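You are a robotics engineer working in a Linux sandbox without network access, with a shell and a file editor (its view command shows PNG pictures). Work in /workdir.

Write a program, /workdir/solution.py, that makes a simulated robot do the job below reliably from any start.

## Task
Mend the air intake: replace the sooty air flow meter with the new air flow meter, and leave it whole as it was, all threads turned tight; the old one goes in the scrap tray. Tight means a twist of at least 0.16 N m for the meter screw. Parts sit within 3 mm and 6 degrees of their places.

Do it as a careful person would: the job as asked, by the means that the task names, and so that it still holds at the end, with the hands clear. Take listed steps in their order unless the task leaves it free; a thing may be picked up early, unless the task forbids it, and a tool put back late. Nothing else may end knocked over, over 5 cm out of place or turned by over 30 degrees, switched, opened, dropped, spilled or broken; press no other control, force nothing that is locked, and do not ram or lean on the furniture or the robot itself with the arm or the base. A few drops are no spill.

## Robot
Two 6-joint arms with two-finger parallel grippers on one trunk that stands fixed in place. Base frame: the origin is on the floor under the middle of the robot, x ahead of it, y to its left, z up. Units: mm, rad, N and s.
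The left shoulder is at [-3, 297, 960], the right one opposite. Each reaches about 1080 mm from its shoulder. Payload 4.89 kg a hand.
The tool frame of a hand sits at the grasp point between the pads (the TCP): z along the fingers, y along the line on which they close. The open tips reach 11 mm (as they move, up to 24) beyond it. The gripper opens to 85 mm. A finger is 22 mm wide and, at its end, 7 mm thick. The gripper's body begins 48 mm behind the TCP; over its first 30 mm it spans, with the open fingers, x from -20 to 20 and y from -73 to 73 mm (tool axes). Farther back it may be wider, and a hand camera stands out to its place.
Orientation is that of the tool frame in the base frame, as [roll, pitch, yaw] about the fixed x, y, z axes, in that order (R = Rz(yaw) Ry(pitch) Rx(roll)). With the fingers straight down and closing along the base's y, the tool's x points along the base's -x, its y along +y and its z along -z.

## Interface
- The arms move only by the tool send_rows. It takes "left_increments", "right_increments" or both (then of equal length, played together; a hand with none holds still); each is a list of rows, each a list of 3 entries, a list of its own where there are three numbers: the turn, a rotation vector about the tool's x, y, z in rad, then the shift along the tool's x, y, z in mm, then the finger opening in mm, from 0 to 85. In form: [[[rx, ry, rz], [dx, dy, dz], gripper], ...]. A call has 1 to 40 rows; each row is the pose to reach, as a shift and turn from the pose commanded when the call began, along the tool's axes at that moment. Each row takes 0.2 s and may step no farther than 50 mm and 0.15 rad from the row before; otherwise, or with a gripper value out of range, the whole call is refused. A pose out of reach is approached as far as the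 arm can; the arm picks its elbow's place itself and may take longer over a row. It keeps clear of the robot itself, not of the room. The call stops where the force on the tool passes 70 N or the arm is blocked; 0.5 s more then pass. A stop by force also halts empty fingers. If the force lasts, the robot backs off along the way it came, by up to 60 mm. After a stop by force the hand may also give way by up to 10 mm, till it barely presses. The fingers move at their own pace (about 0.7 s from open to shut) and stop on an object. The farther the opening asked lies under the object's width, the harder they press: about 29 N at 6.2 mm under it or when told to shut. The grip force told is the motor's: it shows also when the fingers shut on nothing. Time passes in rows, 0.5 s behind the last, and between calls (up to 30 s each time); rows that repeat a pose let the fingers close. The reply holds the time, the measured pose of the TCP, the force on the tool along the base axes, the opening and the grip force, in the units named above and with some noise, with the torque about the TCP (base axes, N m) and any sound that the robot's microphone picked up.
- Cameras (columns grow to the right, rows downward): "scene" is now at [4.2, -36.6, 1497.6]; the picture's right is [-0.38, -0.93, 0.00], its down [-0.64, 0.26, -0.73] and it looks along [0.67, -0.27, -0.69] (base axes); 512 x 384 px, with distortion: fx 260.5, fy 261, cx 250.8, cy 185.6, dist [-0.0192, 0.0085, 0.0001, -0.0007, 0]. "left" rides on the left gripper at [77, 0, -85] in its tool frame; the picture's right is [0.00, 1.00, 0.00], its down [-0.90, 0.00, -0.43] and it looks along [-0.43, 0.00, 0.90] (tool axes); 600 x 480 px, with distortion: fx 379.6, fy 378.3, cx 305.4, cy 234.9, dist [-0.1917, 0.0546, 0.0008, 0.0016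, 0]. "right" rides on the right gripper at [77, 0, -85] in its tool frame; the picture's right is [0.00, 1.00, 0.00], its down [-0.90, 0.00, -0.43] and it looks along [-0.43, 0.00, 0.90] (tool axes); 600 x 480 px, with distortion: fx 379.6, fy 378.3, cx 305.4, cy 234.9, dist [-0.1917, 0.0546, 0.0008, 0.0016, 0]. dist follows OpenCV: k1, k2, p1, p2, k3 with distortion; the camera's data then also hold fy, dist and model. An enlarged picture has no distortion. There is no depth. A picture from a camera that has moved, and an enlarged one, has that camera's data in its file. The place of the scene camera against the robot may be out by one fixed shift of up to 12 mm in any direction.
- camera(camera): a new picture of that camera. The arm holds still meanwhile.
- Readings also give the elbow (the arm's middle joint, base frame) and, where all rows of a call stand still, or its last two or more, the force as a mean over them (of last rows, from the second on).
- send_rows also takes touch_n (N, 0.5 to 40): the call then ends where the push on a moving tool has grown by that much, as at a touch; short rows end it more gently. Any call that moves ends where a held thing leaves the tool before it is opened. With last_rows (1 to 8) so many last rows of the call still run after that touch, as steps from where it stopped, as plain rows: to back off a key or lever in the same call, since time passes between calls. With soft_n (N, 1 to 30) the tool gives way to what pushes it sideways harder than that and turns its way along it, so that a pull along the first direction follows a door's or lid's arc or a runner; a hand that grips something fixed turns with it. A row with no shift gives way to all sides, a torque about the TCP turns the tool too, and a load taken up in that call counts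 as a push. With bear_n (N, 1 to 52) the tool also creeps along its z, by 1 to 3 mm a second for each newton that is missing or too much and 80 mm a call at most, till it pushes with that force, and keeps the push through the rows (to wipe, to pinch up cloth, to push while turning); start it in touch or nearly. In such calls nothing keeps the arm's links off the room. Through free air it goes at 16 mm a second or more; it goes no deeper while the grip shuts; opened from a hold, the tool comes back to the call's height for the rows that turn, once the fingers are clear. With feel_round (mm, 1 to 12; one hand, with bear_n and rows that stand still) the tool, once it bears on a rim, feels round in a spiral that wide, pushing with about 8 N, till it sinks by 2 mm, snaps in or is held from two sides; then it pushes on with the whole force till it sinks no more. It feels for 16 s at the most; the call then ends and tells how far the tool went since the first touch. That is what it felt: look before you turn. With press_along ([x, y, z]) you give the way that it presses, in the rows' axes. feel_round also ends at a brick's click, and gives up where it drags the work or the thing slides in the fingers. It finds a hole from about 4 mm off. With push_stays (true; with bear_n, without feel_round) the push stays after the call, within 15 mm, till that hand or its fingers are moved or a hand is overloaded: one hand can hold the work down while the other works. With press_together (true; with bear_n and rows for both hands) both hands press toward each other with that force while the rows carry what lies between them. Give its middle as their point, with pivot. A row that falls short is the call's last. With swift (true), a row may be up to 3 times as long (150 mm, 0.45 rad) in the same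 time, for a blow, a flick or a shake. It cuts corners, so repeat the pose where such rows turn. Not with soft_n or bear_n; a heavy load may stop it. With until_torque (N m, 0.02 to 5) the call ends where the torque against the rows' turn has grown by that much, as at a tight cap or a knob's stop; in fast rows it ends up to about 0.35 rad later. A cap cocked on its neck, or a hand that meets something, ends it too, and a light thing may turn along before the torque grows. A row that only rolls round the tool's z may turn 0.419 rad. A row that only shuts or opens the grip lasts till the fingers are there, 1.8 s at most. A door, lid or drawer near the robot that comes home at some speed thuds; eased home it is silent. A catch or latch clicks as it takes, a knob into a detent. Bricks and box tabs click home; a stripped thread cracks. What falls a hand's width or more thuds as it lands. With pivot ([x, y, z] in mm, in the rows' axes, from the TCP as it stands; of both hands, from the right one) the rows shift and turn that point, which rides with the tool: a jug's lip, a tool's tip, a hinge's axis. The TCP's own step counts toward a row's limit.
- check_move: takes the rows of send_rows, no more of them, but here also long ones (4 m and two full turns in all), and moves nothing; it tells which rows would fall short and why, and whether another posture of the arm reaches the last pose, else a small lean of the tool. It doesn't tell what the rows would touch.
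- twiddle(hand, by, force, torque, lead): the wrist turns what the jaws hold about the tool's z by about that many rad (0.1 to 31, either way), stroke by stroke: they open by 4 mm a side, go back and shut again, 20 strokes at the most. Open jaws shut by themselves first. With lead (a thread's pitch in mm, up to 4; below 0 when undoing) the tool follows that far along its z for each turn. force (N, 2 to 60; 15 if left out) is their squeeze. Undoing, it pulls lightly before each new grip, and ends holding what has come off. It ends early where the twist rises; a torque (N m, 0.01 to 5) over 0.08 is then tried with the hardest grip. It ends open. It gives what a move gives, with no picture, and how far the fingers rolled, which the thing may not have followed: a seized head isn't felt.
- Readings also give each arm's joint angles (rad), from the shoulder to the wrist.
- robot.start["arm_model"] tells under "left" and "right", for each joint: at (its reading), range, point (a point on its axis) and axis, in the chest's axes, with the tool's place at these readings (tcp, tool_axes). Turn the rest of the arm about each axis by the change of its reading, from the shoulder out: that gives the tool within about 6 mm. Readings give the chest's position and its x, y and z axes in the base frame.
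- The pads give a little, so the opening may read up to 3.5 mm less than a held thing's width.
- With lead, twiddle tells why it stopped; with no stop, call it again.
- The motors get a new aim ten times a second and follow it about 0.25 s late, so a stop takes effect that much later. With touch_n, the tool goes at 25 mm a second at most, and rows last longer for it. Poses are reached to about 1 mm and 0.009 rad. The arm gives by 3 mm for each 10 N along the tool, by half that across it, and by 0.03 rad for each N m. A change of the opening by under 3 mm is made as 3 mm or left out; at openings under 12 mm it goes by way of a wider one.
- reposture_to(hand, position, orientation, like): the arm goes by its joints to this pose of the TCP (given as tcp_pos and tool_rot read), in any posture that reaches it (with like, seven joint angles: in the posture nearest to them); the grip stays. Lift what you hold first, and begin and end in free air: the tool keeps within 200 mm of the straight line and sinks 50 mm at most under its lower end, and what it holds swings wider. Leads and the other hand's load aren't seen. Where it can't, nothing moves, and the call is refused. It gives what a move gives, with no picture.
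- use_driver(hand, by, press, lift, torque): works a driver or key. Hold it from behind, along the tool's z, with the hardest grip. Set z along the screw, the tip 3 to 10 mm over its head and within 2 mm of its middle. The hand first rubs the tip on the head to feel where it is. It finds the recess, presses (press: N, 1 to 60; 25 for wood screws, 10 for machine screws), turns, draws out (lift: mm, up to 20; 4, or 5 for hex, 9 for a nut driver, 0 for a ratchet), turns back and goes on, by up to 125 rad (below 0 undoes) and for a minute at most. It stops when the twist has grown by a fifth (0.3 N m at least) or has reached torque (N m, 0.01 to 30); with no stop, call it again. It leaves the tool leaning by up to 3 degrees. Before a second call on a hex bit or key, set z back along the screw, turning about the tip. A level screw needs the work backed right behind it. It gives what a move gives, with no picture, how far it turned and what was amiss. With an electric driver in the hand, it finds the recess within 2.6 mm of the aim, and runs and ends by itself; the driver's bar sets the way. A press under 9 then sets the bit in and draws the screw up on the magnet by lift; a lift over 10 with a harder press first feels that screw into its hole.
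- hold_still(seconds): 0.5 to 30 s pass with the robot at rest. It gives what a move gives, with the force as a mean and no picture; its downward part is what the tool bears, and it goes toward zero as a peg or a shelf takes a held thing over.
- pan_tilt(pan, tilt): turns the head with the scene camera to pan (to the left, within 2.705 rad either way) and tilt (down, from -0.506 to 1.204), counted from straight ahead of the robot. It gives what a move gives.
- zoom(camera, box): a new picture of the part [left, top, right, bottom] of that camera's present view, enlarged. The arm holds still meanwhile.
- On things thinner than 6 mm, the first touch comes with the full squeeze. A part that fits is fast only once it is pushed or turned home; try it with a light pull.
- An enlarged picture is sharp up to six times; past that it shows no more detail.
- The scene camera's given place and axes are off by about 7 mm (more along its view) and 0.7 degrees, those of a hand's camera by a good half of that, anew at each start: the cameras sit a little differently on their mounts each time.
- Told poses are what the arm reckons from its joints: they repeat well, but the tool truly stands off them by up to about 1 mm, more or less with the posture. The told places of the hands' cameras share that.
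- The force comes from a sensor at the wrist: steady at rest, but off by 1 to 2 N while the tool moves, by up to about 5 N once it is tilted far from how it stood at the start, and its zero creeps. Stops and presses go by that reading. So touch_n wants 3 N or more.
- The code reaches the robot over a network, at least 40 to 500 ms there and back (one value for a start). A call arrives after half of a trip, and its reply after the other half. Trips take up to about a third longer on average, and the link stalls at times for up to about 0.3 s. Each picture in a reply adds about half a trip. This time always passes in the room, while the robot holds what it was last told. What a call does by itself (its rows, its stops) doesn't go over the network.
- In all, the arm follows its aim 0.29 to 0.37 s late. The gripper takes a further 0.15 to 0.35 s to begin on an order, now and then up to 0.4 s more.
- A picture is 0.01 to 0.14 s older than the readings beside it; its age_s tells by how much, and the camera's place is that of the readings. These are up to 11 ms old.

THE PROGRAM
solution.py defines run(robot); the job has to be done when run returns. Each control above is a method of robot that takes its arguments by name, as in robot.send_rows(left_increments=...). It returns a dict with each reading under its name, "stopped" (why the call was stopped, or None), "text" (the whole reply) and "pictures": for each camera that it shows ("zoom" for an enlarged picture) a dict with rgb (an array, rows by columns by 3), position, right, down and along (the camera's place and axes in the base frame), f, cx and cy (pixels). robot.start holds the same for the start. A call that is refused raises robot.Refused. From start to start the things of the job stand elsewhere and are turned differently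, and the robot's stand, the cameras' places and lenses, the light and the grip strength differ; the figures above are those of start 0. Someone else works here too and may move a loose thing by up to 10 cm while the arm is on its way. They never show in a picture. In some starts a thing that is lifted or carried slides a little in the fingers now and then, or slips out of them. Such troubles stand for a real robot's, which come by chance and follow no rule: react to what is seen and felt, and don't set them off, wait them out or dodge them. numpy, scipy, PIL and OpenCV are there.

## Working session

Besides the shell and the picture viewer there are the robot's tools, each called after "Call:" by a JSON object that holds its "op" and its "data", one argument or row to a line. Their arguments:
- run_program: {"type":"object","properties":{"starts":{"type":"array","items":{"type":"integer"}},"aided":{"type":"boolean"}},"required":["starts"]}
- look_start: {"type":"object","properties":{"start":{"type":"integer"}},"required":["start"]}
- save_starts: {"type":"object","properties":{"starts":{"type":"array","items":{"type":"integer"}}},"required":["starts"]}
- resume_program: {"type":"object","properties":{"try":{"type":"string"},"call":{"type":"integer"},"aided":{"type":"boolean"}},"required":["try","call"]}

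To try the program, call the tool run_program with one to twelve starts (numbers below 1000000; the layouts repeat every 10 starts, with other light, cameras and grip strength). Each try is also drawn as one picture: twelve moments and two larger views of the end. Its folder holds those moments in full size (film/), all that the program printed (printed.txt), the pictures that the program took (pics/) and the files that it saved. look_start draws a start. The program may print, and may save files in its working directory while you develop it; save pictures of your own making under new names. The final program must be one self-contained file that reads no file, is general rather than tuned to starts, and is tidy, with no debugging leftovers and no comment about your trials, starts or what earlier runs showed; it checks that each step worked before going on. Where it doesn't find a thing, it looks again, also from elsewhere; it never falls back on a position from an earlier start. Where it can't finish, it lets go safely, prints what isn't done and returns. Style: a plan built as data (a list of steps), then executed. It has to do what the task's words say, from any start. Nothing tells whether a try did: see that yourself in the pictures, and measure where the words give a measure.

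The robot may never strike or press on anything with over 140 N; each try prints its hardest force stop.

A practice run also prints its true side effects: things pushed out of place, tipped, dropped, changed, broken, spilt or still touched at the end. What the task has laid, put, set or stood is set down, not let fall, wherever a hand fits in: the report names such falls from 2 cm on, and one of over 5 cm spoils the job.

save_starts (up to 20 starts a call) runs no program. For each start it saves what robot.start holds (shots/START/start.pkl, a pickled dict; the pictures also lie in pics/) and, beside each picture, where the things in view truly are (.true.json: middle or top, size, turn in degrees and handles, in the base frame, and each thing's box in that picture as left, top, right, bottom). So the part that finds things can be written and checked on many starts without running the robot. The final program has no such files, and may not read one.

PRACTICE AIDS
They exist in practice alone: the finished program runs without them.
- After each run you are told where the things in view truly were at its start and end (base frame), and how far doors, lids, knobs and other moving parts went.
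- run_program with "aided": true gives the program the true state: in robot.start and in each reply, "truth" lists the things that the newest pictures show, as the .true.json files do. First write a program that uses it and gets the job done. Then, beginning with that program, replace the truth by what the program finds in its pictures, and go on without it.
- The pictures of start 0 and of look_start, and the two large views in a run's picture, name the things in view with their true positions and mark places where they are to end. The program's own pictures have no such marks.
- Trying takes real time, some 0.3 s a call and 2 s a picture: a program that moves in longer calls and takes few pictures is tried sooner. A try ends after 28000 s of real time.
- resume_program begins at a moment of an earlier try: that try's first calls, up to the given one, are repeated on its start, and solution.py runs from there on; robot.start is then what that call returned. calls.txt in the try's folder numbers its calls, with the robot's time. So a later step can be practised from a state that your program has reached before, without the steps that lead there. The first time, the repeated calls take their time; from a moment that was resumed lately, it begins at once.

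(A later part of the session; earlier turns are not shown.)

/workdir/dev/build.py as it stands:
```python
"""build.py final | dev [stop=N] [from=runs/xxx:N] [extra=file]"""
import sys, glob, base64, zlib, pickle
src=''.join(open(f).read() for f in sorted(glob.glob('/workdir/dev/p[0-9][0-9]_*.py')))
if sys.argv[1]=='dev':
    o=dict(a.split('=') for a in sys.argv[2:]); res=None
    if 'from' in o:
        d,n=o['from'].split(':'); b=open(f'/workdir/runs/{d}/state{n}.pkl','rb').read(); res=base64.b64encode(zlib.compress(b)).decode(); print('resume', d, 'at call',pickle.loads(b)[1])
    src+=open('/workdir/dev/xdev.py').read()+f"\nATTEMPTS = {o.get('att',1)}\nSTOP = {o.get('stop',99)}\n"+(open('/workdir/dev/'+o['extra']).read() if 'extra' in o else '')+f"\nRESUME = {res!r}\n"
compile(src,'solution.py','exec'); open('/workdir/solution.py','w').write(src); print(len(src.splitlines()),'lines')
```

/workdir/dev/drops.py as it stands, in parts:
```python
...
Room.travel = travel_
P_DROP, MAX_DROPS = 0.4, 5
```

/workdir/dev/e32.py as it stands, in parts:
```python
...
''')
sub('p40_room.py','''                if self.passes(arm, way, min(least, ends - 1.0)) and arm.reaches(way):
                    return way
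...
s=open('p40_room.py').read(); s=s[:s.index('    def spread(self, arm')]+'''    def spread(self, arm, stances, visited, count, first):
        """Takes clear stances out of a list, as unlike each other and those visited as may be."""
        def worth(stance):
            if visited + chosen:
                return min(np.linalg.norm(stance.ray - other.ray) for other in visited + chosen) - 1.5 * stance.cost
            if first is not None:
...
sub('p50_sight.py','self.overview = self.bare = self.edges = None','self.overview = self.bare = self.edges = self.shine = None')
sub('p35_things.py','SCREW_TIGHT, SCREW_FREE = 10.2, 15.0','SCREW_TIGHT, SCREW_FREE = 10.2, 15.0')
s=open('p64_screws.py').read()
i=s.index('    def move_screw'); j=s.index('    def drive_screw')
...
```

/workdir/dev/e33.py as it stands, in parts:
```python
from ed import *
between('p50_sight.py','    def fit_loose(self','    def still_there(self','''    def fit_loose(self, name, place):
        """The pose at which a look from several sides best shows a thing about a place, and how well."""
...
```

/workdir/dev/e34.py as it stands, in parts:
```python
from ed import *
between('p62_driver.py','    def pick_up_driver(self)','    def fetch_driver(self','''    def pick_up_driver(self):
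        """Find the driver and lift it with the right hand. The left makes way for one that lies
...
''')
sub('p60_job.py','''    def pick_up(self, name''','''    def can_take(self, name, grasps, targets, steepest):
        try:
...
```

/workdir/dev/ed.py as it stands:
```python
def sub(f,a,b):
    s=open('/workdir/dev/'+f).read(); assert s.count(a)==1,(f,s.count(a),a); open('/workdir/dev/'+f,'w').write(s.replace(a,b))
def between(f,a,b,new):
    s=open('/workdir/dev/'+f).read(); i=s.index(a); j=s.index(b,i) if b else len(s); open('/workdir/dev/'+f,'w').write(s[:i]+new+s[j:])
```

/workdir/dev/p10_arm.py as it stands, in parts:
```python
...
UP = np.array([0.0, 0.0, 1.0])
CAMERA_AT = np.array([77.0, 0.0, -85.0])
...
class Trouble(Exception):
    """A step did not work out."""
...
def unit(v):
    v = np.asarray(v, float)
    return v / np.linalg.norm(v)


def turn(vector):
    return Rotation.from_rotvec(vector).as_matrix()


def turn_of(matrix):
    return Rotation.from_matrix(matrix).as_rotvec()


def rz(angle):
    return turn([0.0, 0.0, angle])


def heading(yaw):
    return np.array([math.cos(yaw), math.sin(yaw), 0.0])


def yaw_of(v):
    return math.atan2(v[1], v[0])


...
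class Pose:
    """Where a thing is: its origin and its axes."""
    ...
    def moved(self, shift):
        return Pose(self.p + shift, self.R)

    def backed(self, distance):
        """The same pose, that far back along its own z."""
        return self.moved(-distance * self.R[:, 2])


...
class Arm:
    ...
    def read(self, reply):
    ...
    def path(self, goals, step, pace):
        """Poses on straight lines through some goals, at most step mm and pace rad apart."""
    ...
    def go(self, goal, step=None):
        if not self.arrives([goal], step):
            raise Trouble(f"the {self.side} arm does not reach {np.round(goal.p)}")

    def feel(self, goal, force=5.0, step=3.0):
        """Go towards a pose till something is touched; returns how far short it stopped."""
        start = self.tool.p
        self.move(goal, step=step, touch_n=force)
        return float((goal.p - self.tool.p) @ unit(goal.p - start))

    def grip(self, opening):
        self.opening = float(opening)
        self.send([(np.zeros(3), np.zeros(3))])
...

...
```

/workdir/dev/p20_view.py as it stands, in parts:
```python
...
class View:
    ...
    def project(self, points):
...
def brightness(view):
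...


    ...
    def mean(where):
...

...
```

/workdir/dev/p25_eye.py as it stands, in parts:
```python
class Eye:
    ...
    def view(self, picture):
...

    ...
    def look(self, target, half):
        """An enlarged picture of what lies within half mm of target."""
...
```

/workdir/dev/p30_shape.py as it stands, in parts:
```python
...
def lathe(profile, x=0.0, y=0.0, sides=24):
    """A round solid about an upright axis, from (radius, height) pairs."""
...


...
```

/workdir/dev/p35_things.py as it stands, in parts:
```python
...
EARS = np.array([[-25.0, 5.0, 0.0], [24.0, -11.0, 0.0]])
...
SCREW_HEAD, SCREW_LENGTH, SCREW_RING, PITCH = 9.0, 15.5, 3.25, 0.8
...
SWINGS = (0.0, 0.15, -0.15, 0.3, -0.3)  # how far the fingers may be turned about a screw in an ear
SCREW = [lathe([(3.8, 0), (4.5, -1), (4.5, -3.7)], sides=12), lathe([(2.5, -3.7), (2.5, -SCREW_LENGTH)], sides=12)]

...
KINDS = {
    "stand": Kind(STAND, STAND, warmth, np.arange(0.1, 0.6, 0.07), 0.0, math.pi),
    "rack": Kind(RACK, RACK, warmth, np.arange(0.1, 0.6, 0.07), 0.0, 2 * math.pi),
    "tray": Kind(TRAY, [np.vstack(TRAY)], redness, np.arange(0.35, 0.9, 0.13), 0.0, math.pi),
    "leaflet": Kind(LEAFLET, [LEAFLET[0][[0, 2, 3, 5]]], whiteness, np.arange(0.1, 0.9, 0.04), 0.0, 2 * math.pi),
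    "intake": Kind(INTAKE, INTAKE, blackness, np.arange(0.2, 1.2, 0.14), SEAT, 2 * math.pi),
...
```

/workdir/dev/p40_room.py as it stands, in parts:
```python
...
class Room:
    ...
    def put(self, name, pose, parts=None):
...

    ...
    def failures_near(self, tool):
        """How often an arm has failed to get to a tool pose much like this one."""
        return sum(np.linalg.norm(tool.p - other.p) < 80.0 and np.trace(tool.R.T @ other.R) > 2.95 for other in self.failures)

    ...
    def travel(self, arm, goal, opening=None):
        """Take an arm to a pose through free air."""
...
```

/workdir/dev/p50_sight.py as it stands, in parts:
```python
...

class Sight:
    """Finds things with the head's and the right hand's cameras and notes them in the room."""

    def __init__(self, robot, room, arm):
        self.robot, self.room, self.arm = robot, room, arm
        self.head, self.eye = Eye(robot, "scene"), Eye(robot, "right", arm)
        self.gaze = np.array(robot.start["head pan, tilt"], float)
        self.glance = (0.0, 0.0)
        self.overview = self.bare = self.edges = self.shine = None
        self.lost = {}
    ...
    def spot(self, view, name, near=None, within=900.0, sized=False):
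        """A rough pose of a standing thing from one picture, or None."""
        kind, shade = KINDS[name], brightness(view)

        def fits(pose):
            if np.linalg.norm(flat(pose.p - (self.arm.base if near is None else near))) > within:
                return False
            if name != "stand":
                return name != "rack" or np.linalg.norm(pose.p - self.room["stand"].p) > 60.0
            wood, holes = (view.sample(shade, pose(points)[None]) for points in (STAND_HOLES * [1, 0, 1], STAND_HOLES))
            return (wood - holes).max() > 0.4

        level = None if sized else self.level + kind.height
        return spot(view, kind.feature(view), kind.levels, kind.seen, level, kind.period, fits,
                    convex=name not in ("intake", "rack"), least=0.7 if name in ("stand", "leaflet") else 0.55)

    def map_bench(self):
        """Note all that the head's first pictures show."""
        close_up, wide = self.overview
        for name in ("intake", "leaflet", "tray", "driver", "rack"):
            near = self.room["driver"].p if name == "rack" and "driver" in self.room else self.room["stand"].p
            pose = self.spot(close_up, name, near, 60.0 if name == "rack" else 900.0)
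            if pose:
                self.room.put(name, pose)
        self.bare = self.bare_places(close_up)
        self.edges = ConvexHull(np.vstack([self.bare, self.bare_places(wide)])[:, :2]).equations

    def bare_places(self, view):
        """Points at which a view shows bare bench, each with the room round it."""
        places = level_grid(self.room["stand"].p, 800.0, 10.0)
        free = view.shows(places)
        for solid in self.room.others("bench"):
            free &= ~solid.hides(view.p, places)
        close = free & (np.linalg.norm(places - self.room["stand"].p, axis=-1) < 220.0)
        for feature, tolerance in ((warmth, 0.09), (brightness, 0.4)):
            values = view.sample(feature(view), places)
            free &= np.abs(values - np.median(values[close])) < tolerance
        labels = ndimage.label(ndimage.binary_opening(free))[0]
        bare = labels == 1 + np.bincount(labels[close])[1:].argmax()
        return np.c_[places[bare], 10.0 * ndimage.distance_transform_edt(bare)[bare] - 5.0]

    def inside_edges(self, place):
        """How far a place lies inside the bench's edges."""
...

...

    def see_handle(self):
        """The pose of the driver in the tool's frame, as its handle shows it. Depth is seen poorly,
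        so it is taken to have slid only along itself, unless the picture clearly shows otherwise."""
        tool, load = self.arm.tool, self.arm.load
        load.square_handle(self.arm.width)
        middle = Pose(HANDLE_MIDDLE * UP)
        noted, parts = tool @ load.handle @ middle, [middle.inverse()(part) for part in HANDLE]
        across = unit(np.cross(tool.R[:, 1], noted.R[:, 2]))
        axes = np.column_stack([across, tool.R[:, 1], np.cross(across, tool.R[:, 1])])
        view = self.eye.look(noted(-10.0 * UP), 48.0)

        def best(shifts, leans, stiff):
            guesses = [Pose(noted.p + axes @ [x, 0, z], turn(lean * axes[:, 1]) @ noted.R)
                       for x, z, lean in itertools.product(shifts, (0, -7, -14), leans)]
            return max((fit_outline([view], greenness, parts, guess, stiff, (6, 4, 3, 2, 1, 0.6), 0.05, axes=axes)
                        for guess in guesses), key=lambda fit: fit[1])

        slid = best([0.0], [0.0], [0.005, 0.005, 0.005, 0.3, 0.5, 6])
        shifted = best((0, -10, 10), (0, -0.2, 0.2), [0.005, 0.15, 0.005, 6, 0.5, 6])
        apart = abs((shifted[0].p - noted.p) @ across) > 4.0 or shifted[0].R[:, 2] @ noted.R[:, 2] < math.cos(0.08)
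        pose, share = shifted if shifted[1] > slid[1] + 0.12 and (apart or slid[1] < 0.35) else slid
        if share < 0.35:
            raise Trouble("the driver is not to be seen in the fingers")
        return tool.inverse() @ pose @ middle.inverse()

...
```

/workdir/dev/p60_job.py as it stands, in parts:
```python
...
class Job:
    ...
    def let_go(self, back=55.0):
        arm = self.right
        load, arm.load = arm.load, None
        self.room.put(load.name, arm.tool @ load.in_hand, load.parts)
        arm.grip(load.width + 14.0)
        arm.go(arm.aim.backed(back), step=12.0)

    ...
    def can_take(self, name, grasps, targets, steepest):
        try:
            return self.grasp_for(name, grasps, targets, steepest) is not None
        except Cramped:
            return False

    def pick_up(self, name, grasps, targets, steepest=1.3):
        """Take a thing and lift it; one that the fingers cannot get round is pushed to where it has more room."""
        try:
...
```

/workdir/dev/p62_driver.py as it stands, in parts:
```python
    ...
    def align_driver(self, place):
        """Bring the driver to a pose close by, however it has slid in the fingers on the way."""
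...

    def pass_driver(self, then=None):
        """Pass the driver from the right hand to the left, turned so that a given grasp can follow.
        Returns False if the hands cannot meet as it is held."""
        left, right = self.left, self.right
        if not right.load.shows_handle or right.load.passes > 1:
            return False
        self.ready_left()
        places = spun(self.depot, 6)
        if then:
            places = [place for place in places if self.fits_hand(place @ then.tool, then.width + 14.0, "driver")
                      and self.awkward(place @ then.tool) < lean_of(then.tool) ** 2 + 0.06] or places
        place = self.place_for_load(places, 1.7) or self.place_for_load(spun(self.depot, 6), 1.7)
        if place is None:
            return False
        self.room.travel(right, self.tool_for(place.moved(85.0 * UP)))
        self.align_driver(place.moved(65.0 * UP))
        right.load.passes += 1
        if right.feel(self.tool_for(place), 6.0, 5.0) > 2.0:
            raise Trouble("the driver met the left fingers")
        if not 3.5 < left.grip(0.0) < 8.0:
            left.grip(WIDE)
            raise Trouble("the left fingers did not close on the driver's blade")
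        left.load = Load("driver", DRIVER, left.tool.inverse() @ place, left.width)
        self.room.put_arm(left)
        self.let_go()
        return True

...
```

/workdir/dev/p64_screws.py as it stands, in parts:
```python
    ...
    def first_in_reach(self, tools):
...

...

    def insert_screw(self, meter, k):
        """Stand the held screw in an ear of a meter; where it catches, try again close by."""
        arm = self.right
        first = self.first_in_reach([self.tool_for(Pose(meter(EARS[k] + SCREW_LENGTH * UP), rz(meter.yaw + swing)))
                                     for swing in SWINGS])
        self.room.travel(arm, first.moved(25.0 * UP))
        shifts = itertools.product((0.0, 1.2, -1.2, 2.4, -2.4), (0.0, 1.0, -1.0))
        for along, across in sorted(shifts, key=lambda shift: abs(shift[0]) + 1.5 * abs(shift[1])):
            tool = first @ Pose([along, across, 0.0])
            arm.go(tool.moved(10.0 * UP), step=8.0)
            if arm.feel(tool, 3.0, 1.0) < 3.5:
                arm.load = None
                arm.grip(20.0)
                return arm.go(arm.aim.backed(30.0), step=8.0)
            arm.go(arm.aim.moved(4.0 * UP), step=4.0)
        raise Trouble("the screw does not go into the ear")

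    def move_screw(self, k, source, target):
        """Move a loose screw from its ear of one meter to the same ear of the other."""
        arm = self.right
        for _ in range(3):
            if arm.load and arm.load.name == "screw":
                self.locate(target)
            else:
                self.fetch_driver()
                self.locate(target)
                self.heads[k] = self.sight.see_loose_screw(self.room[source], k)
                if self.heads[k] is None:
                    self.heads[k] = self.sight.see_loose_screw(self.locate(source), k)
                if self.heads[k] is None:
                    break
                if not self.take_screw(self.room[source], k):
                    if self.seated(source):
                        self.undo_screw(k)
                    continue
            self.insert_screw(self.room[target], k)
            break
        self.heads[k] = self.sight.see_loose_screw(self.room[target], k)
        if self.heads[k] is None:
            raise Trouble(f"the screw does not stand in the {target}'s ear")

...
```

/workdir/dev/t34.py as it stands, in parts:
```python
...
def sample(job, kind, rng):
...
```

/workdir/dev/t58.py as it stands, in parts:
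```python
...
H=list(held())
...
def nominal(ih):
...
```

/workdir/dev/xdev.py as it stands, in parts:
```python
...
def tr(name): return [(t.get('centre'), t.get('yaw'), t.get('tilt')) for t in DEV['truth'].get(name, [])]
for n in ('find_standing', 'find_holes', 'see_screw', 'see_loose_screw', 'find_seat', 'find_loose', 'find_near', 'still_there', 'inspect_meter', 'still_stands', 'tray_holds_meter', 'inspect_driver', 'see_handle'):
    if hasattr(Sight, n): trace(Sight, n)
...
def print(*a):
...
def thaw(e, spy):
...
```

```bash
cd /workdir/dev; cat ed.py; sed -n 1,12p t58.py; cat > e35.py <<'EOF'
exec(open('ed.py').read())
sub('p35_things.py', '''SCREW = [lathe(''', '''# The rims that show on a held screw: radius, height, and the arc's middle (0 faces the camera), half and points.
SCREW_RIMS = [(3.75, 0.0, 0.0, 3.05, 32), (2.85, 0.0, 0.0, 3.05, 32), (4.3, -0.9, math.pi, 1.2, 16),
              (4.5, -1.4, 0.0, 0.8, 8), (4.5, -4.4, 0.0, 1.0, 16), (2.5, -14.7, 0.0, 1.2, 16)]
SCREW = [lathe(''')
sub('p50_sight.py', '''class Sight:
''', '''def match_screw(view, tool, noted):
    """How a screw has tipped and shifted from its noted pose in the tool's frame: the turn and the
    shift at which its rims lie best along the picture's edges."""
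    spokes = [(heading(yaw_of(noted.R[0]) + middle + angle), radius, z)
              for radius, z, middle, half, count in SCREW_RIMS for angle in np.linspace(-half, half, count)]
    points = np.array([radius * spoke + z * UP for spoke, radius, z in spokes])
    ahead = points + 0.1 * np.cross(UP, [spoke for spoke, _, _ in spokes])
    closing = np.array([0.0, 1.0, 0.0])
    tries = np.array(list(itertools.product(np.radians(np.arange(-24, 25, 2)), np.arange(-6, 6, 0.15), np.linspace(-0.5, 0.5, 5))))
    turns, shifts = np.outer(tries[:, 0], closing), tries[:, 1:] @ [np.cross(closing, unit(noted.p - CAMERA_AT)), closing]
    points, ahead = (tool(p @ (turn(turns) @ noted.R).transpose(0, 2, 1) + (noted.p + shifts)[:, None]) for p in (points, ahead))
    along = view.project(ahead) - view.project(points)
    x, y = np.moveaxis(along / np.linalg.norm(along, axis=-1, keepdims=True), -1, 0)
    image = cv2.GaussianBlur(brightness(view), (0, 0), 1.0)
    dx, dy = (view.sample(cv2.Sobel(image, cv2.CV_32F, k, 1 - k), points) for k in (1, 0))
    best = np.tanh((np.abs(dx * y - dy * x) - np.abs(dx * x + dy * y)) / 0.14).mean(axis=1).argmax()
    return turns[best], shifts[best]


class Sight:
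''')
sub('p50_sight.py', '''    def see_handle(self):''', '''    def inspect_screw(self):
        """Note whether a screw has tipped or slid between the pads."""
        tool, load = self.arm.tool, self.arm.load
        tipped, shift = match_screw(self.eye.look(tool(20.0 * UP), 19.0), tool, load.in_hand)
        if np.linalg.norm(tipped) > 0.09 or np.linalg.norm(shift) > 1.8:
            load.in_hand = Pose(load.in_hand.p + shift, turn(tipped) @ load.in_hand.R)
        return tipped, shift

    def see_handle(self):''')
between('p64_screws.py', '    def insert_screw(', '    def move_screw(', '''    def insert_screw(self, meter, k):
        """Stand the held screw in an ear of a meter; where it catches, try again close by. It is in
        when it gets down to its place, or clearly deeper than where it met the ear's top."""
        arm = self.right
        places = [Pose(meter(EARS[k] + SCREW_LENGTH * UP), rz(meter.yaw + swing)) for swing in SWINGS]
        self.room.travel(arm, self.first_in_reach(map(self.tool_for, places)).moved(25.0 * UP))
        self.sight.inspect_screw()
        first, stops = self.first_in_reach(map(self.tool_for, places)), {}
        shifts = sorted(itertools.product((0.0, 1.2, -1.2, 2.4, -2.4), (0.0, 1.0, -1.0), [0.0]),
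                        key=lambda shift: abs(shift[0]) + 1.5 * abs(shift[1]))
        while shifts:
            shift = shifts.pop(0)
            tool = first @ Pose(shift)
            arm.go(tool.moved(11.0 * UP), step=8.0)
            stops[shift] = arm.feel(tool, 3.0, 1.0)
            enough = np.clip(max(stops.values()) - 4.3, 1.5, 3.5)
            if stops[shift] < enough:
                arm.load = None
                arm.grip(20.0)
                return arm.go(arm.aim.backed(30.0), step=8.0)
            arm.go(tool.moved(11.0 * UP), step=4.0)
            shifts[:0] = [other for other in stops if stops[other] < enough][:1]
        raise Trouble("the screw does not go into the ear")

''')
# the leaflet and other standing things stand on the bench
sub('p50_sight.py', '''                return False
            if name != "stand":''', '''                return False
            if self.edges is not None and self.inside_edges(pose.p) < (60.0 if name == "leaflet" else -20.0):
                return False
            if name != "stand":''')
sub('p50_sight.py', '''least=0.7 if name in ("stand", "leaflet") else 0.55)''', '''least={"stand": 0.7, "leaflet": 0.8}.get(name, 0.55))''')
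between('p50_sight.py', '        close_up, wide = self.overview', '    def bare_places(', '''        self.edges = ConvexHull(np.vstack([self.bare_places(view) for view in self.overview])[:, :2]).equations
        for name in ("intake", "leaflet", "tray", "driver", "rack"):
            near, within = (self.room["driver"].p, 60.0) if name == "rack" and "driver" in self.room else (self.room["stand"].p, 900.0)
            pose = self.spot(self.overview[0], name, near, within) or self.spot(self.overview[1], name, near, within)
            if pose:
                self.room.put(name, pose)
        self.bare = self.bare_places(self.overview[0])

''')
sub('p40_room.py', 'np.linalg.norm(tool.p - other.p) < 80.0', 'np.linalg.norm(tool.p - other.p) < 100.0')
sub('p62_driver.py', '''right.load.passes > 1:
            return False
''', '''right.load.passes > 2:
            return False
        right.load.passes += 1
''')
sub('p62_driver.py', '''        self.align_driver(place.moved(65.0 * UP))
        right.load.passes += 1
''', '''        self.align_driver(place.moved(65.0 * UP))
''')
sub('p60_job.py', '''        self.room.put(load.name, arm.tool @ load.in_hand, load.parts)
''', '''        if load.name in KINDS:
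            self.room.put(load.name, arm.tool @ load.in_hand)
''')
sub('xdev.py', "'inspect_meter', ", "'inspect_meter', 'inspect_screw', ")
EOF
python3 e35.py; cat > t64.py <<'EOF'
exec(open('/workdir/dev/t58.py').read().split('\nif __name__')[0])
E=[];t0=time.process_time()
for g in range(0,len(H),4):
    for c in (1,2):
        tag,v,tool,ih,truth,w=H[g+c]; n=nominal(ih); tp,sh=match_screw(v,tool,n)
        ray=unit(n.p-CAMERA_AT); ac=np.cross([0,1,0],ray)
        e=[math.degrees(tp[1]-turn_of(ih.R@n.R.T)[1]), (sh-(ih.p-n.p))@ac, sh[1]-(ih.p-n.p)[1]]
        E.append(e)
        if abs(e[0])>4 or abs(e[1])>1.6: print(tag,np.round(e,1),math.degrees(turn_of(ih.R@n.R.T)[1]))
print(len(E),np.mean(E,0),np.std(E,0),(time.process_time()-t0)/len(E))
EOF
python3 t64.py
cat > t65.py <<'EOF'
exec(open('/workdir/dev/lib.py').read())
import os
from multiprocessing import Pool
def one(d):
    n=os.path.basename(d)
    job=thaw(n+'/state2.pkl'); r=job.room; s=job.sight
    old={k:v.pose for k,v in r.things.items()}
    for k in list(r.things):
        if k not in ('bench','stand','left arm'): r.things.pop(k)
    s.edges=None; s.map_bench(); s.map_bench()
    return n+' '+' '.join(f"{k}:{(np.linalg.norm(r[k].p-old[k].p) if k in old else 999) if k in r else -1:.0f}/e{s.inside_edges(r[k].p) if k in r else 0:.0f}" for k in ('intake','leaflet','tray','driver','rack'))
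D=[d for d in sorted(glob.glob('/workdir/runs/05[15]_*')+glob.glob('/workdir/runs/04[36]_*')) if os.path.exists(d+'/state3.pkl')]
with Pool(2) as p:
    for o in sorted(p.map(one,D),key=lambda o:o.split()[0][-1]): print(o)
EOF
python3 t65.py
```

```text
def sub(f,a,b):
    s=open('/workdir/dev/'+f).read(); assert s.count(a)==1,(f,s.count(a),a); open('/workdir/dev/'+f,'w').write(s.replace(a,b))
def between(f,a,b,new):
    s=open('/workdir/dev/'+f).read(); i=s.index(a); j=s.index(b,i) if b else len(s); open('/workdir/dev/'+f,'w').write(s[:i]+new+s[j:])
exec(open('/workdir/dev/t57.py').read().split("if __name__")[0])
H=list(held())
def rims(RIMS, toward):
    pts=[];nrm=[]
    for r,z,half in RIMS:
        for a in np.linspace(-half,half,24,endpoint=True):
            pts.append(r*heading(toward+a)+z*UP); nrm.append(heading(toward+a+math.pi/2))
    return np.array(pts),np.array(nrm)
def measure(view, tool, noted, RIMS, cap=0.12, feat=brightness):
    image=feat(view); scale=view.scale(tool(20*UP))
    image=cv2.GaussianBlur(image,(0,0),0.1*scale)
    gx,gy=(cv2.Sobel(image,cv2.CV_32F,a,1-a)/8*scale*0.3 for a in (1,0))
210 1 new meter [ 0.  -1.8 -0.5] 0.0
210 1 new meter low [ 0.  -1.6 -0.5] 0.0
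211 2 old meter [-6.2 -1.1  0.2] 18.229473326963834
213 5 new meter [-4.2 -1.1 -0.5] 10.22306105098246
213 5 new meter low [-4.2 -0.8 -0.5] 10.22306105098246
84 [-1.099 -0.333  0.006] [1.312 0.514 0.306] 0.23996167763095239
043_start80 intake:0/e188 leaflet:0/e362 tray:0/e102 driver:1/e262 rack:0/e256
046_start90 intake:0/e189 leaflet:0/e351 tray:0/e106 driver:0/e262 rack:0/e258
051_start100 intake:0/e182 leaflet:0/e355 tray:0/e99 driver:0/e255 rack:0/e251
051_start110 intake:0/e189 leaflet:0/e345 tray:0/e103 driver:0/e260 rack:0/e256
055_start210 intake:0/e188 leaflet:0/e352 tray:0/e101 driver:0/e262 rack:0/e255
043_start81 intake:0/e187 leaflet:0/e240 tray:0/e105 driver:0/e312 rack:0/e313
046_start91 intake:0/e191 leaflet:0/e244 tray:0/e104 driver:1/e313 rack:0/e314
051_start101 intake:0/e190 leaflet:0/e244 tray:0/e107 driver:0/e312 rack:0/e313
055_start211 intake:0/e194 leaflet:0/e239 tray:0/e106 driver:0/e319 rack:0/e318
043_start82 intake:0/e193 leaflet:0/e266 tray:0/e109 driver:1/e286 rack:0/e274
046_start92 intake:0/e193 leaflet:0/e266 tray:0/e108 driver:0/e284 rack:0/e274
051_start112 intake:0/e193 leaflet:0/e264 tray:0/e107 driver:0/e290 rack:0/e279
043_start83 intake:0/e190 leaflet:0/e287 tray:0/e110 driver:0/e277 rack:0/e263
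046_start93 intake:0/e191 leaflet:0/e280 tray:0/e108 driver:1/e278 rack:0/e281
051_start103 intake:0/e192 leaflet:0/e282 tray:0/e108 driver:0/e275 rack:0/e279
055_start213 intake:0/e195 leaflet:0/e273 tray:0/e114 driver:0/e285 rack:0/e288
043_start84 intake:0/e185 leaflet:0/e344 tray:0/e78 driver:1/e268 rack:0/e268
046_start94 intake:0/e196 leaflet:0/e333 tray:0/e84 driver:0/e281 rack:0/e277
051_start104 intake:0/e186 leaflet:0/e345 tray:0/e79 driver:0/e272 rack:0/e271
055_start214 intake:0/e195 leaflet:820/e341 tray:0/e84 driver:0/e285 rack:0/e281
043_start85 intake:0/e190 leaflet:0/e311 tray:0/e108 driver:0/e267 rack:0/e266
046_start95 intake:0/e189 leaflet:0/e311 tray:0/e105 driver:1/e263 rack:0/e260
051_start105 intake:0/e189 leaflet:0/e305 tray:0/e109 driver:0/e262 rack:0/e261
055_start215 intake:0/e187 leaflet:0/e311 tray:0/e105 driver:0/e261 rack:0/e259
043_start86 intake:0/e195 leaflet:0/e340 tray:0/e165 driver:1/e348 rack:0/e349
046_start96 intake:0/e189 leaflet:0/e345 tray:0/e160 driver:0/e340 rack:0/e342
051_start106 intake:0/e186 leaflet:0/e347 tray:0/e160 driver:0/e342 rack:0/e343
055_start216 intake:0/e187 leaflet:0/e341 tray:0/e160 driver:0/e339 rack:0/e339
043_start87 intake:0/e197 leaflet:0/e260 tray:0/e112 driver:1/e357 rack:0/e359
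046_start97 intake:0/e184 leaflet:0/e252 tray:0/e99 driver:0/e338 rack:0/e341
051_start117 intake:0/e188 leaflet:0/e260 tray:0/e100 driver:0/e344 rack:0/e346
043_start88 intake:0/e190 leaflet:0/e201 tray:0/e190 driver:0/e316 rack:0/e320
046_start98 intake:0/e185 leaflet:0/e228 tray:0/e186 driver:0/e339 rack:0/e337
051_start108 intake:0/e186 leaflet:0/e217 tray:0/e182 driver:0/e321 rack:0/e323
051_start118 intake:0/e188 leaflet:0/e219 tray:0/e184 driver:0/e327 rack:0/e329
055_start218 intake:0/e194 leaflet:0/e210 tray:0/e195 driver:0/e322 rack:0/e325
043_start89 intake:0/e188 leaflet:0/e237 tray:0/e106 driver:1/e309 rack:0/e308
046_start99 intake:0/e190 leaflet:0/e222 tray:0/e109 driver:0/e311 rack:0/e315
051_start109 intake:0/e193 leaflet:0/e219 tray:0/e109 driver:0/e312 rack:0/e315
055_start219 intake:0/e185 leaflet:0/e231 tray:0/e107 driver:0/e310 rack:0/e309
```

```bash
cd /workdir/dev; sed -i 's/^PAD = 0$/ALIKE = 4/; s/^P_DROP, MAX_DROPS = 0.4, 5/P_DROP, MAX_DROPS = 0.35, 4/' drops.py; python3 build.py dev att=30 extra=drops.py; tail -5 ../solution.py; grep -n "ATTEMPTS" ../solution.py
```

```text
2704 lines
    return _travel(s, arm, goal, opening)
Room.travel = travel_
P_DROP, MAX_DROPS = 0.35, 4

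RESUME = None
2518:ATTEMPTS, ALIKE = 30, 7
2524:    while sum(troubles.values()) < ATTEMPTS and ALIKE not in troubles.values():
2675:ATTEMPTS = 30
```

Call:
{"op": "run_program", "data": {
  "starts": [220,221,222,223,224,225,226,227,228,229,234,238],
  "aided": true
}}

```text
start 220: the program ran to its end; ended at 1063 s after 601 calls; force stops 0; side effects: meter driver is still touched; picture: runs/056_start220/film.png
truly, at the start (base frame, mm): new air flow meter middle [630.0, -183.0, 777.0], turned 97.0 degrees; meter screw middle [799.0, -248.0, 837.0], turned -45.0 degrees; sooty air flow meter middle [816.0, -265.0, 822.0], turned -45.0 degrees; scrap tray top [926.0, -513.0, 744.0], turned -47.0 degrees; meter stand middle [615.0, -119.0, 765.0], turned -34.0 degrees; leaflet middle [929.0, -25.0, 873.0], turned -29.0 degrees
truly, at the end (base frame, mm): new air flow meter middle [591.0, -150.0, 777.0], turned 121.0 degrees; meter screw middle [580.0, -159.0, 807.0], turned -121.0 degrees; scrap tray top [926.0, -513.0, 744.0], turned -47.0 degrees; green screwdriver middle [425.0, 23.0, 868.0], turned 179.0 degrees; meter stand middle [616.0, -118.0, 765.0], turned -34.0 degrees; leaflet middle [929.0, -25.0, 873.0], turned -29.0 degrees
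.81 -268.66  834.99] y-44.9 t0.0), 0] -> None  
[ 539  974.8] see_loose_screw [P([ 594.97 -147.53  789.99] y120.8 t0.0), 0] -> None  
park the first screw in the new meter: the screw does not stand in the new meter's ear
[ 540  977.5] recover [] -> None  
[ 547  986.5] find_near [new meter] -> P([ 594.89 -147.79  789.99] y120.5 t0.0)  
[ 547  986.5]      shares [0.73, 0.66]
[ 565 1015.0] see_loose_screw [P([ 812.81 -268.66  834.99] y-44.9 t0.0), 0] -> None  
[ 583 1038.7] see_loose_screw [P([ 812.81 -268.66  834.99] y-44.9 t0.0), 0] -> None  
[ 601 1062.2] see_loose_screw [P([ 594.89 -147.79  789.99] y120.5 t0.0), 0] -> None  
park the first screw in the new meter: the screw does not stand in the new meter's ear
[ 601 1062.2] FAILED park the first screw in the new meter
[ 601 1062.2] end
.................................................................................................................................................................................................................................................................................................................................................................................................................................................................................................................................................................................................................................................................................................................................................................................................................................................................................................................................................................................................................................................................................................................................................................................................................................................................................................................................................................................................................................................................................................................................................................................................................................................................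...................................................................................................

start 221: the program ran to its end; ended at 1393 s after 648 calls; force stops 0; side effects: meter driver is still touched; picture: runs/056_start221/film.png
truly, at the start (base frame, mm): new air flow meter middle [713.0, -68.0, 776.0], turned -2.0 degrees; meter screw middle [799.0, -248.0, 837.0], turned -45.0 degrees; sooty air flow meter middle [816.0, -265.0, 822.0], turned -45.0 degrees; scrap tray top [931.0, -511.0, 744.0], turned -71.0 degrees; meter stand middle [663.0, -60.0, 765.0], turned -20.0 degrees
truly, at the end (base frame, mm): new air flow meter middle [817.0, -264.0, 850.0], turned -39.0 degrees; meter screw middle [655.0, -8.0, 798.0], turned -155.0 degrees; meter screw middle [691.0, -47.0, 798.0], turned -120.0 degrees; sooty air flow meter middle [677.0, -21.0, 777.0], turned -30.0 degrees; green screwdriver middle [542.0, 130.0, 868.0], turned 72.0 degrees; meter stand middle [662.0, -60.0, 765.0], turned -20.0 degrees
push RAISED the hand can neither take nor push the new meter
[ 641 1350.1] nudge RAISED the hand can neither take nor push the new meter
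push the new meter home: the hand can neither take nor push the new meter
[ 642 1383.2] recover [] -> None  
[ 648 1392.0] find_near [new meter] -> P([ 638.89 -100.56  763.76] y24.5 t64.9)  
[ 648 1392.0]      shares [1.0]
[ 648 1392.0] choose_grasp RAISED the hand cannot get at the new meter
[ 648 1392.0] choose_grasp RAISED the hand cannot get at the new meter
[ 648 1392.0]   choose_push RAISED the hand can neither take nor push the new meter
[ 648 1392.0] nudge RAISED the hand can neither take nor push the new meter
push the new meter home: the hand can neither take nor push the new meter
[ 648 1392.0] FAILED push the new meter home
[ 648 1392.0] end
....................................................................................................................................................................................................................................................................................................................................................................................................................................................................................................................................................................................................................................................................................................................................................................................................................................................................................................................................................................................................................................................................................................................................................................................................................................................................................................................................................................................................................................................................................................................................................................................................................................................................................................................................................................

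start 222: the program ran to its end; ended at 1327 s after 736 calls; force stops 0; side effects: none; picture: runs/056_start222/film.png
truly, at the start (base frame, mm): new air flow meter middle [893.0, 50.0, 755.0], turned -134.0 degrees; meter screw middle [870.0, -177.0, 837.0], turned -45.0 degrees; meter screw middle [893.0, -223.0, 837.0], turned -45.0 degrees; sooty air flow meter middle [887.0, -195.0, 822.0], turned -45.0 degrees; scrap tray top [966.0, -405.0, 744.0], turned -33.0 degrees
truly, at the end (base frame, mm): new air flow meter middle [887.0, -194.0, 822.0], turned -45.0 degrees; meter screw middle [870.0, -177.0, 838.0], turned 144.0 degrees; meter screw middle [893.0, -223.0, 838.0], turned -130.0 degrees; sooty air flow meter middle [967.0, -406.0, 758.0], turned -120.0 degrees; scrap tray top [966.0, -405.0, 744.0], turned -33.0 degrees
load  -> P([ 975.22 -411.54  766.97] y-120.0 t68.3)  
[ 724 1308.9] still_stands [tray] -> True  
[ 725 1314.1]      stop: stopped in row 23 (right hand): the force on the tool changed by as much as was asked; the commanded pose now lies on the row's line, as far along as the tool g
[ 725 1314.1] feel [P([ 984.46 -416.88  781.88] y-30.0 t158.3), 5.00, 2.50] -> 10.33 r p=[ 984.8 -417.   792.2] f=[-0.7 -0.1 -0.5] m=[-0.01 -0.06  0.01] w=28.0 q5=-2.75 
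[ 726 1315.4]   grip [42.00] -> 42.00 r p=[ 984.8 -417.   792.4] f=[-0.6 -0.1  0.2] m=[ 0.01 -0.02  0.01] w=42.0 q5=-2.75 
[ 727 1317.1] let_go [] -> None  
[ 730 1320.3]   find_standing [tray] -> P([ 967.45 -405.48  740.04] y146.9 t0.0)  
[ 731 1320.3] tray_holds_meter [] -> True  
[ 731 1320.3] ==== 21 take the hands clear
[ 736 1327.5] end
....................................................................................................................................................................................................................................................................................................................................................................................................................................................................................................................................................................................................................................................................................................................................................................................................................................................................................................................................................................................................................................................................................................................................................................................................................................................................................................................................................................................................................................................................................................................................................................................................................................................................................................................................................................

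start 223: the program ran to its end; ended at 1002 s after 569 calls; force stops 0; side effects: meter driver on the floor; picture: runs/056_start223/film.png
truly, at the start (base frame, mm): new air flow meter middle [646.0, -178.0, 757.0], turned -123.0 degrees; sooty air flow meter middle [851.0, -230.0, 822.0], turned -45.0 degrees; scrap tray top [923.0, -430.0, 744.0], turned -59.0 degrees; meter stand middle [653.0, -57.0, 765.0], turned -34.0 degrees
truly, at the end (base frame, mm): new air flow meter middle [630.0, -90.0, 777.0], turned 120.0 degrees; sooty air flow meter middle [851.0, -230.0, 822.0], turned -45.0 degrees; scrap tray top [923.0, -430.0, 744.0], turned -59.0 degrees; meter stand middle [653.0, -57.0, 765.0], turned -34.0 degrees; scrap tray middle [923.0, -430.0, 752.0], turned -59.0 degrees; tool stand middle [1026.0, -326.0, 770.0], turned -45.0 degrees
.02  0.01] w=60.0 q5=0.54 
[ 283  580.2] recover [] -> None  
[ 353  677.6] find_loose RAISED the driver is not to be found
[ 353  677.6]      shares []
undo the first screw: the driver is not to be found
[ 354  681.8] recover [] -> None  
[ 425  783.6] find_loose RAISED the driver is not to be found
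[ 425  783.6]      shares []
undo the first screw: the driver is not to be found
[ 426  787.8] recover [] -> None  
[ 497  890.8] find_loose RAISED the driver is not to be found
[ 497  890.8]      shares []
undo the first screw: the driver is not to be found
[ 498  894.9] recover [] -> None  
[ 569 1001.3] find_loose RAISED the driver is not to be found
[ 569 1001.3]      shares []
undo the first screw: the driver is not to be found
[ 569 1001.3] FAILED undo the first screw
[ 569 1001.3] end
....................................................................................................................................................................................................................................................................................................................................................................................................................................................................................................................................................................................................................................................................................................................................................................................................................................................................................................................................................................................................................................................................................................................................................................................................................................................................................................................................................................................................................................................................................................................................................................................................................................................................................................................................................................

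start 224: the program ran to its end; ended at 1607 s after 989 calls; force stops 0; side effects: none; picture: runs/056_start224/film.png
truly, at the start (base frame, mm): new air flow meter middle [706.0, -135.0, 757.0], turned 83.0 degrees; sooty air flow meter middle [851.0, -230.0, 822.0], turned -45.0 degrees; scrap tray top [953.0, -499.0, 744.0], turned -49.0 degrees; meter stand middle [661.0, -74.0, 765.0], turned -45.0 degrees; leaflet middle [947.0, 54.0, 873.0], turned -46.0 degrees
truly, at the end (base frame, mm): new air flow meter middle [851.0, -230.0, 822.0], turned -45.0 degrees; sooty air flow meter middle [640.0, -98.0, 777.0], turned -59.0 degrees; scrap tray top [953.0, -499.0, 744.0], turned -49.0 degrees; meter stand middle [661.0, -74.0, 765.0], turned -45.0 degrees
4, 0.39, 0.16, 0.28, 0.28]
stand the driver in its rack: the driver is not to be found
[ 798 1399.7] recover [] -> None  
[ 798 1399.7] choose_grasp  -> G(w27.0 z[ 0.42 -0.   -0.91] y[0. 1. 0.])  
[ 893 1500.0] find_loose RAISED the driver is not to be found
[ 893 1500.0]      shares [0.0, 0.0, 0.0, 0.0, 0.0, 0.0, 0.26, 0.18, 0.22, 0.34, 0.35, 0.36]
stand the driver in its rack: the driver is not to be found
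[ 894 1502.3] recover [] -> None  
[ 894 1502.3] choose_grasp  -> G(w27.0 z[ 0.42 -0.   -0.91] y[0. 1. 0.])  
[ 989 1606.6] find_loose RAISED the driver is not to be found
[ 989 1606.6]      shares [0.0, 0.0, 0.0, 0.0, 0.0, 0.0, 0.0, 0.0, 0.0, 0.0, 0.0, 0.0]
stand the driver in its rack: the driver is not to be found
[ 989 1606.6] FAILED stand the driver in its rack
[ 989 1606.6] end
....................................................................................................................................................................................................................................................................................................................................................................................................................................................................................................................................................................................................................................................................................................................................................................................................................................................................................................................................................................................................................................................................................................................................................................................................................................................................................................................................................................................................................................................................................................................................................................................................................................................................................................................................................................

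start 225: the program ran to its end; ended at 1523 s after 670 calls; force stops 0; side effects: none; picture: runs/056_start225/film.png
truly, at the start (base frame, mm): new air flow meter middle [517.0, -116.0, 757.0], turned -26.0 degrees; meter screw middle [822.0, -294.0, 837.0], turned -45.0 degrees; sooty air flow meter middle [816.0, -265.0, 822.0], turned -45.0 degrees; scrap tray top [902.0, -478.0, 744.0], turned -45.0 degrees; meter stand middle [626.0, -110.0, 765.0], turned -45.0 degrees
truly, at the end (base frame, mm): new air flow meter middle [816.0, -265.0, 822.0], turned -46.0 degrees; meter screw middle [799.0, -248.0, 837.0], turned 174.0 degrees; meter screw middle [822.0, -294.0, 838.0], turned 177.0 degrees; sooty air flow meter middle [902.0, -479.0, 758.0], turned 60.0 degrees; scrap tray top [902.0, -478.0, 744.0], turned -45.0 degrees
or_load  -> P([ 892.56 -472.98  767.19] y60.0 t68.3)  
[ 659 1499.6] still_stands [tray] -> True  
[ 660 1505.8]      stop: stopped in row 23 (right hand): the force on the tool changed by as much as was asked; the commanded pose now lies on the row's line, as far along as the tool g
[ 660 1505.8] feel [P([ 868.45 -459.06  779.64] y-30.0 t141.7), 5.00, 2.50] -> 9.07 r p=[ 869.  -458.9  788.7] f=[-0.4 -1.2  0. ] m=[ 0.14 -0.23  0.12] w=28.0 q5=-2.84 
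[ 661 1507.4]   grip [42.00] -> 41.60 r p=[ 869.  -458.9  788.7] f=[-0.9 -1.2 -0.8] m=[ 0.17 -0.2   0.14] w=41.6 q5=-2.84 
[ 662 1509.6] let_go [] -> None  
[ 665 1513.2]   find_standing [tray] -> P([ 901.63 -478.17  740.27] y135.2 t0.0)  
[ 666 1513.2] tray_holds_meter [] -> True  
[ 666 1513.2] ==== 21 take the hands clear
[ 670 1522.7] end
....................................................................................................................................................................................................................................................................................................................................................................................................................................................................................................................................................................................................................................................................................................................................................................................................................................................................................................................................................................................................................................................................................................................................................................................................................................................................................................................................................................................................................................................................................................................................................................................................................................................................................................................................................................

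start 226: the program ran to its end; ended at 587 s after 387 calls; force stops 0; side effects: meter new on the floor; picture: runs/056_start226/film.png
truly, at the start (base frame, mm): new air flow meter middle [571.0, -18.0, 757.0], turned -1.0 degrees; meter screw middle [799.0, -247.0, 837.0], turned -45.0 degrees; meter screw middle [822.0, -293.0, 837.0], turned -45.0 degrees; sooty air flow meter middle [816.0, -265.0, 822.0], turned -45.0 degrees; scrap tray top [985.0, -486.0, 744.0], turned -10.0 degrees; meter stand middle [626.0, -110.0, 765.0], turned -45.0 degrees; leaflet middle [911.0, 23.0, 873.0], turned -35.0 degrees
truly, at the end (base frame, mm): new air flow meter middle [118.0, -304.0, 17.0], turned -174.0 degrees; meter screw middle [799.0, -247.0, 837.0], turned -45.0 degrees; sooty air flow meter middle [816.0, -265.0, 822.0], turned -45.0 degrees; meter stand middle [626.0, -110.0, 765.0], turned -45.0 degrees; leaflet middle [911.0, 23.0, 873.0], turned -35.0 degrees
ush the new meter
[ 380  547.5] nudge RAISED the hand can neither take nor push the new meter
stand the new meter in the meter stand: the hand can neither take nor push the new meter
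[ 381  579.7] recover [] -> None  
[ 387  586.4] find_near [new meter] -> P([642.47 -79.69 761.7 ] y-31.5 t65.7)  
[ 387  586.4]      shares [1.0]
[ 387  586.4] choose_grasp RAISED the hand cannot get at the new meter
[ 387  586.4] choose_grasp RAISED the hand cannot get at the new meter
[ 387  586.4]   choose_push RAISED the hand can neither take nor push the new meter
[ 387  586.4] nudge RAISED the hand can neither take nor push the new meter
stand the new meter in the meter stand: the hand can neither take nor push the new meter
[ 387  586.4] FAILED stand the new meter in the meter stand
[ 387  586.4] end
....................................................................................................................................................................................................................................................................................................................................................................................................................................................................................................................................................................................................................................................................................................................................................................................................................................................................................................................................................................................................................................................................................................................................................................................................................................................................................................................................................................................................................................................................................................................................................................................................................................................................................................................................................................

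start 227: the program ran to its end; ended at 1379 s after 668 calls; force stops 0; side effects: none; picture: runs/056_start227/film.png
truly, at the start (base frame, mm): new air flow meter middle [667.0, -104.0, 757.0], turned -103.0 degrees; meter screw middle [893.0, -223.0, 837.0], turned -45.0 degrees; sooty air flow meter middle [887.0, -194.0, 822.0], turned -45.0 degrees; scrap tray top [973.0, -417.0, 744.0], turned -37.0 degrees; meter stand middle [726.0, -33.0, 765.0], turned -72.0 degrees
truly, at the end (base frame, mm): new air flow meter middle [887.0, -194.0, 822.0], turned -45.0 degrees; meter screw middle [893.0, -223.0, 838.0], turned -172.0 degrees; sooty air flow meter middle [974.0, -416.0, 758.0], turned 61.0 degrees; scrap tray top [973.0, -417.0, 744.0], turned -37.0 degrees
or_load  -> P([ 965.59 -410.29  767.86] y60.0 t68.3)  
[ 657 1357.9] still_stands [tray] -> True  
[ 658 1363.8]      stop: stopped in row 24 (right hand): the force on the tool changed by as much as was asked; the commanded pose now lies on the row's line, as far along as the tool g
[ 658 1363.8] feel [P([ 941.04 -396.11  780.21] y-30.0 t141.7), 5.00, 2.50] -> 7.90 r p=[ 940.3 -396.4  788.1] f=[ 0.5 -2.1  1.2] m=[ 0.2  -0.04  0.13] w=28.0 q5=-2.76 
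[ 659 1365.5]   grip [42.00] -> 41.60 r p=[ 940.3 -396.4  788.1] f=[-0.5 -1.9 -0.2] m=[ 0.21 -0.11  0.16] w=41.6 q5=-2.76 
[ 660 1367.5] let_go [] -> None  
[ 663 1371.6]   find_standing [tray] -> P([ 973.78 -415.66  740.93] y143.3 t0.0)  
[ 664 1371.6] tray_holds_meter [] -> True  
[ 664 1371.6] ==== 21 take the hands clear
[ 668 1379.2] end
....................................................................................................................................................................................................................................................................................................................................................................................................................................................................................................................................................................................................................................................................................................................................................................................................................................................................................................................................................................................................................................................................................................................................................................................................................................................................................................................................................................................................................................................................................................................................................................................................................................................................................................................................................................

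start 228: the program ran to its end; ended at 1962 s after 1269 calls; force stops 1, the hardest at 70 N; side effects: driver stand was pushed out of place; picture: runs/056_start228/film.png
truly, at the start (base frame, mm): new air flow meter middle [627.0, 10.0, 776.0], turned 152.0 degrees; meter screw middle [799.0, -248.0, 837.0], turned -45.0 degrees; sooty air flow meter middle [816.0, -265.0, 822.0], turned -45.0 degrees; scrap tray top [1005.0, -469.0, 744.0], turned -43.0 degrees; meter stand middle [655.0, -33.0, 765.0], turned -50.0 degrees
truly, at the end (base frame, mm): new air flow meter middle [816.0, -265.0, 822.0], turned -45.0 degrees; meter screw middle [799.0, -248.0, 838.0], turned -135.0 degrees; sooty air flow meter middle [680.0, -13.0, 777.0], turned 120.0 degrees; meter stand middle [655.0, -33.0, 765.0], turned -50.0 degrees
.1, 0.12, 0.11, 0.06, 0.06, 0.04, 0.1, 0.09, 0.11]
stand the driver in its rack: the driver is not to be found
[1102 1770.2] recover [] -> None  
[1102 1770.2] choose_grasp  -> G(w27.0 z[ 0.13  0.22 -0.97] y[-0.87  0.5   0.  ])  
[1269 1961.6] find_loose RAISED the driver is not to be found
[1269 1961.6]      shares [0.08, 0.07, 0.08, 0.13, 0.18, 0.14, 0.03, 0.03, 0.03, 0.0, 0.0, 0.0, 0.1, 0.12, 0.11, 0.09, 0.1, 0.08, 0.13, 0.12, 0.11, 0.07, 0.06, 0.09, 0.02, 0.05, 0.05, 0.06, 0.08, 0.07, 0.02, 0.02, 0.02, 0.04, 0.05, 0.17, 0.05, 0.03, 0.03, 0.1, 0.09, 0.05, 0.08, 0.06, 0.07, 0.08, 0.07, 0.11, 0.07, 0.08, 0.08, 0.16, 0.17, 0.17, 0.1, 0.1, 0.07, 0.15, 0.15, 0.15]
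stand the driver in its rack: the driver is not to be found
[1269 1961.6] FAILED stand the driver in its rack
[1269 1961.6] end
....................................................................................................................................................................................................................................................................................................................................................................................................................................................................................................................................................................................................................................................................................................................................................................................................................................................................................................................................................................................................................................................................................................................................................................................................................................................................................................................................................................................................................................................................................................................................................................................................................................................................................................................................................................

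start 229: the program ran to its end; ended at 1141 s after 600 calls; force stops 0; side effects: none; picture: runs/056_start229/film.png
truly, at the start (base frame, mm): new air flow meter middle [609.0, -209.0, 757.0], turned -41.0 degrees; meter screw middle [799.0, -248.0, 837.0], turned -45.0 degrees; meter screw middle [822.0, -294.0, 837.0], turned -45.0 degrees; sooty air flow meter middle [816.0, -265.0, 822.0], turned -45.0 degrees; scrap tray top [906.0, -483.0, 744.0], turned -63.0 degrees; meter stand middle [626.0, -110.0, 765.0], turned -45.0 degrees
truly, at the end (base frame, mm): new air flow meter middle [816.0, -265.0, 822.0], turned -45.0 degrees; meter screw middle [799.0, -248.0, 838.0], turned -163.0 degrees; meter screw middle [822.0, -294.0, 838.0], turned -177.0 degrees; sooty air flow meter middle [911.0, -490.0, 758.0], turned 31.0 degrees; scrap tray top [906.0, -483.0, 744.0], turned -63.0 degrees
r_load  -> P([ 900.88 -475.24  767.05] y30.0 t68.3)  
[ 589 1123.5] still_stands [tray] -> True  
[ 590 1128.7]      stop: stopped in row 22 (right hand): the force on the tool changed by as much as was asked; the commanded pose now lies on the row's line, as far along as the tool g
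[ 590 1128.7] feel [P([ 888.13 -453.14  781.95] y-60.0 t156.7), 5.00, 2.50] -> 12.15 r p=[ 889.  -453.4  794.1] f=[-0.6 -0.6  1.9] m=[ 0.03 -0.14  0.08] w=28.1 q5=-2.25 
[ 591 1130.1]   grip [42.10] -> 42.00 r p=[ 889.  -453.5  794.1] f=[-0.4 -0.3  0.6] m=[ 0.06 -0.05  0.04] w=42.0 q5=-2.25 
[ 592 1131.8] let_go [] -> None  
[ 595 1134.0]   find_standing [tray] -> P([ 905.81 -484.97  740.12] y117.2 t0.0)  
[ 596 1134.0] tray_holds_meter [] -> True  
[ 596 1134.0] ==== 21 take the hands clear
[ 600 1141.3] end
....................................................................................................................................................................................................................................................................................................................................................................................................................................................................................................................................................................................................................................................................................................................................................................................................................................................................................................................................................................................................................................................................................................................................................................................................................................................................................................................................................................................................................................................................................................................................................................................................................................................................................................................................................................

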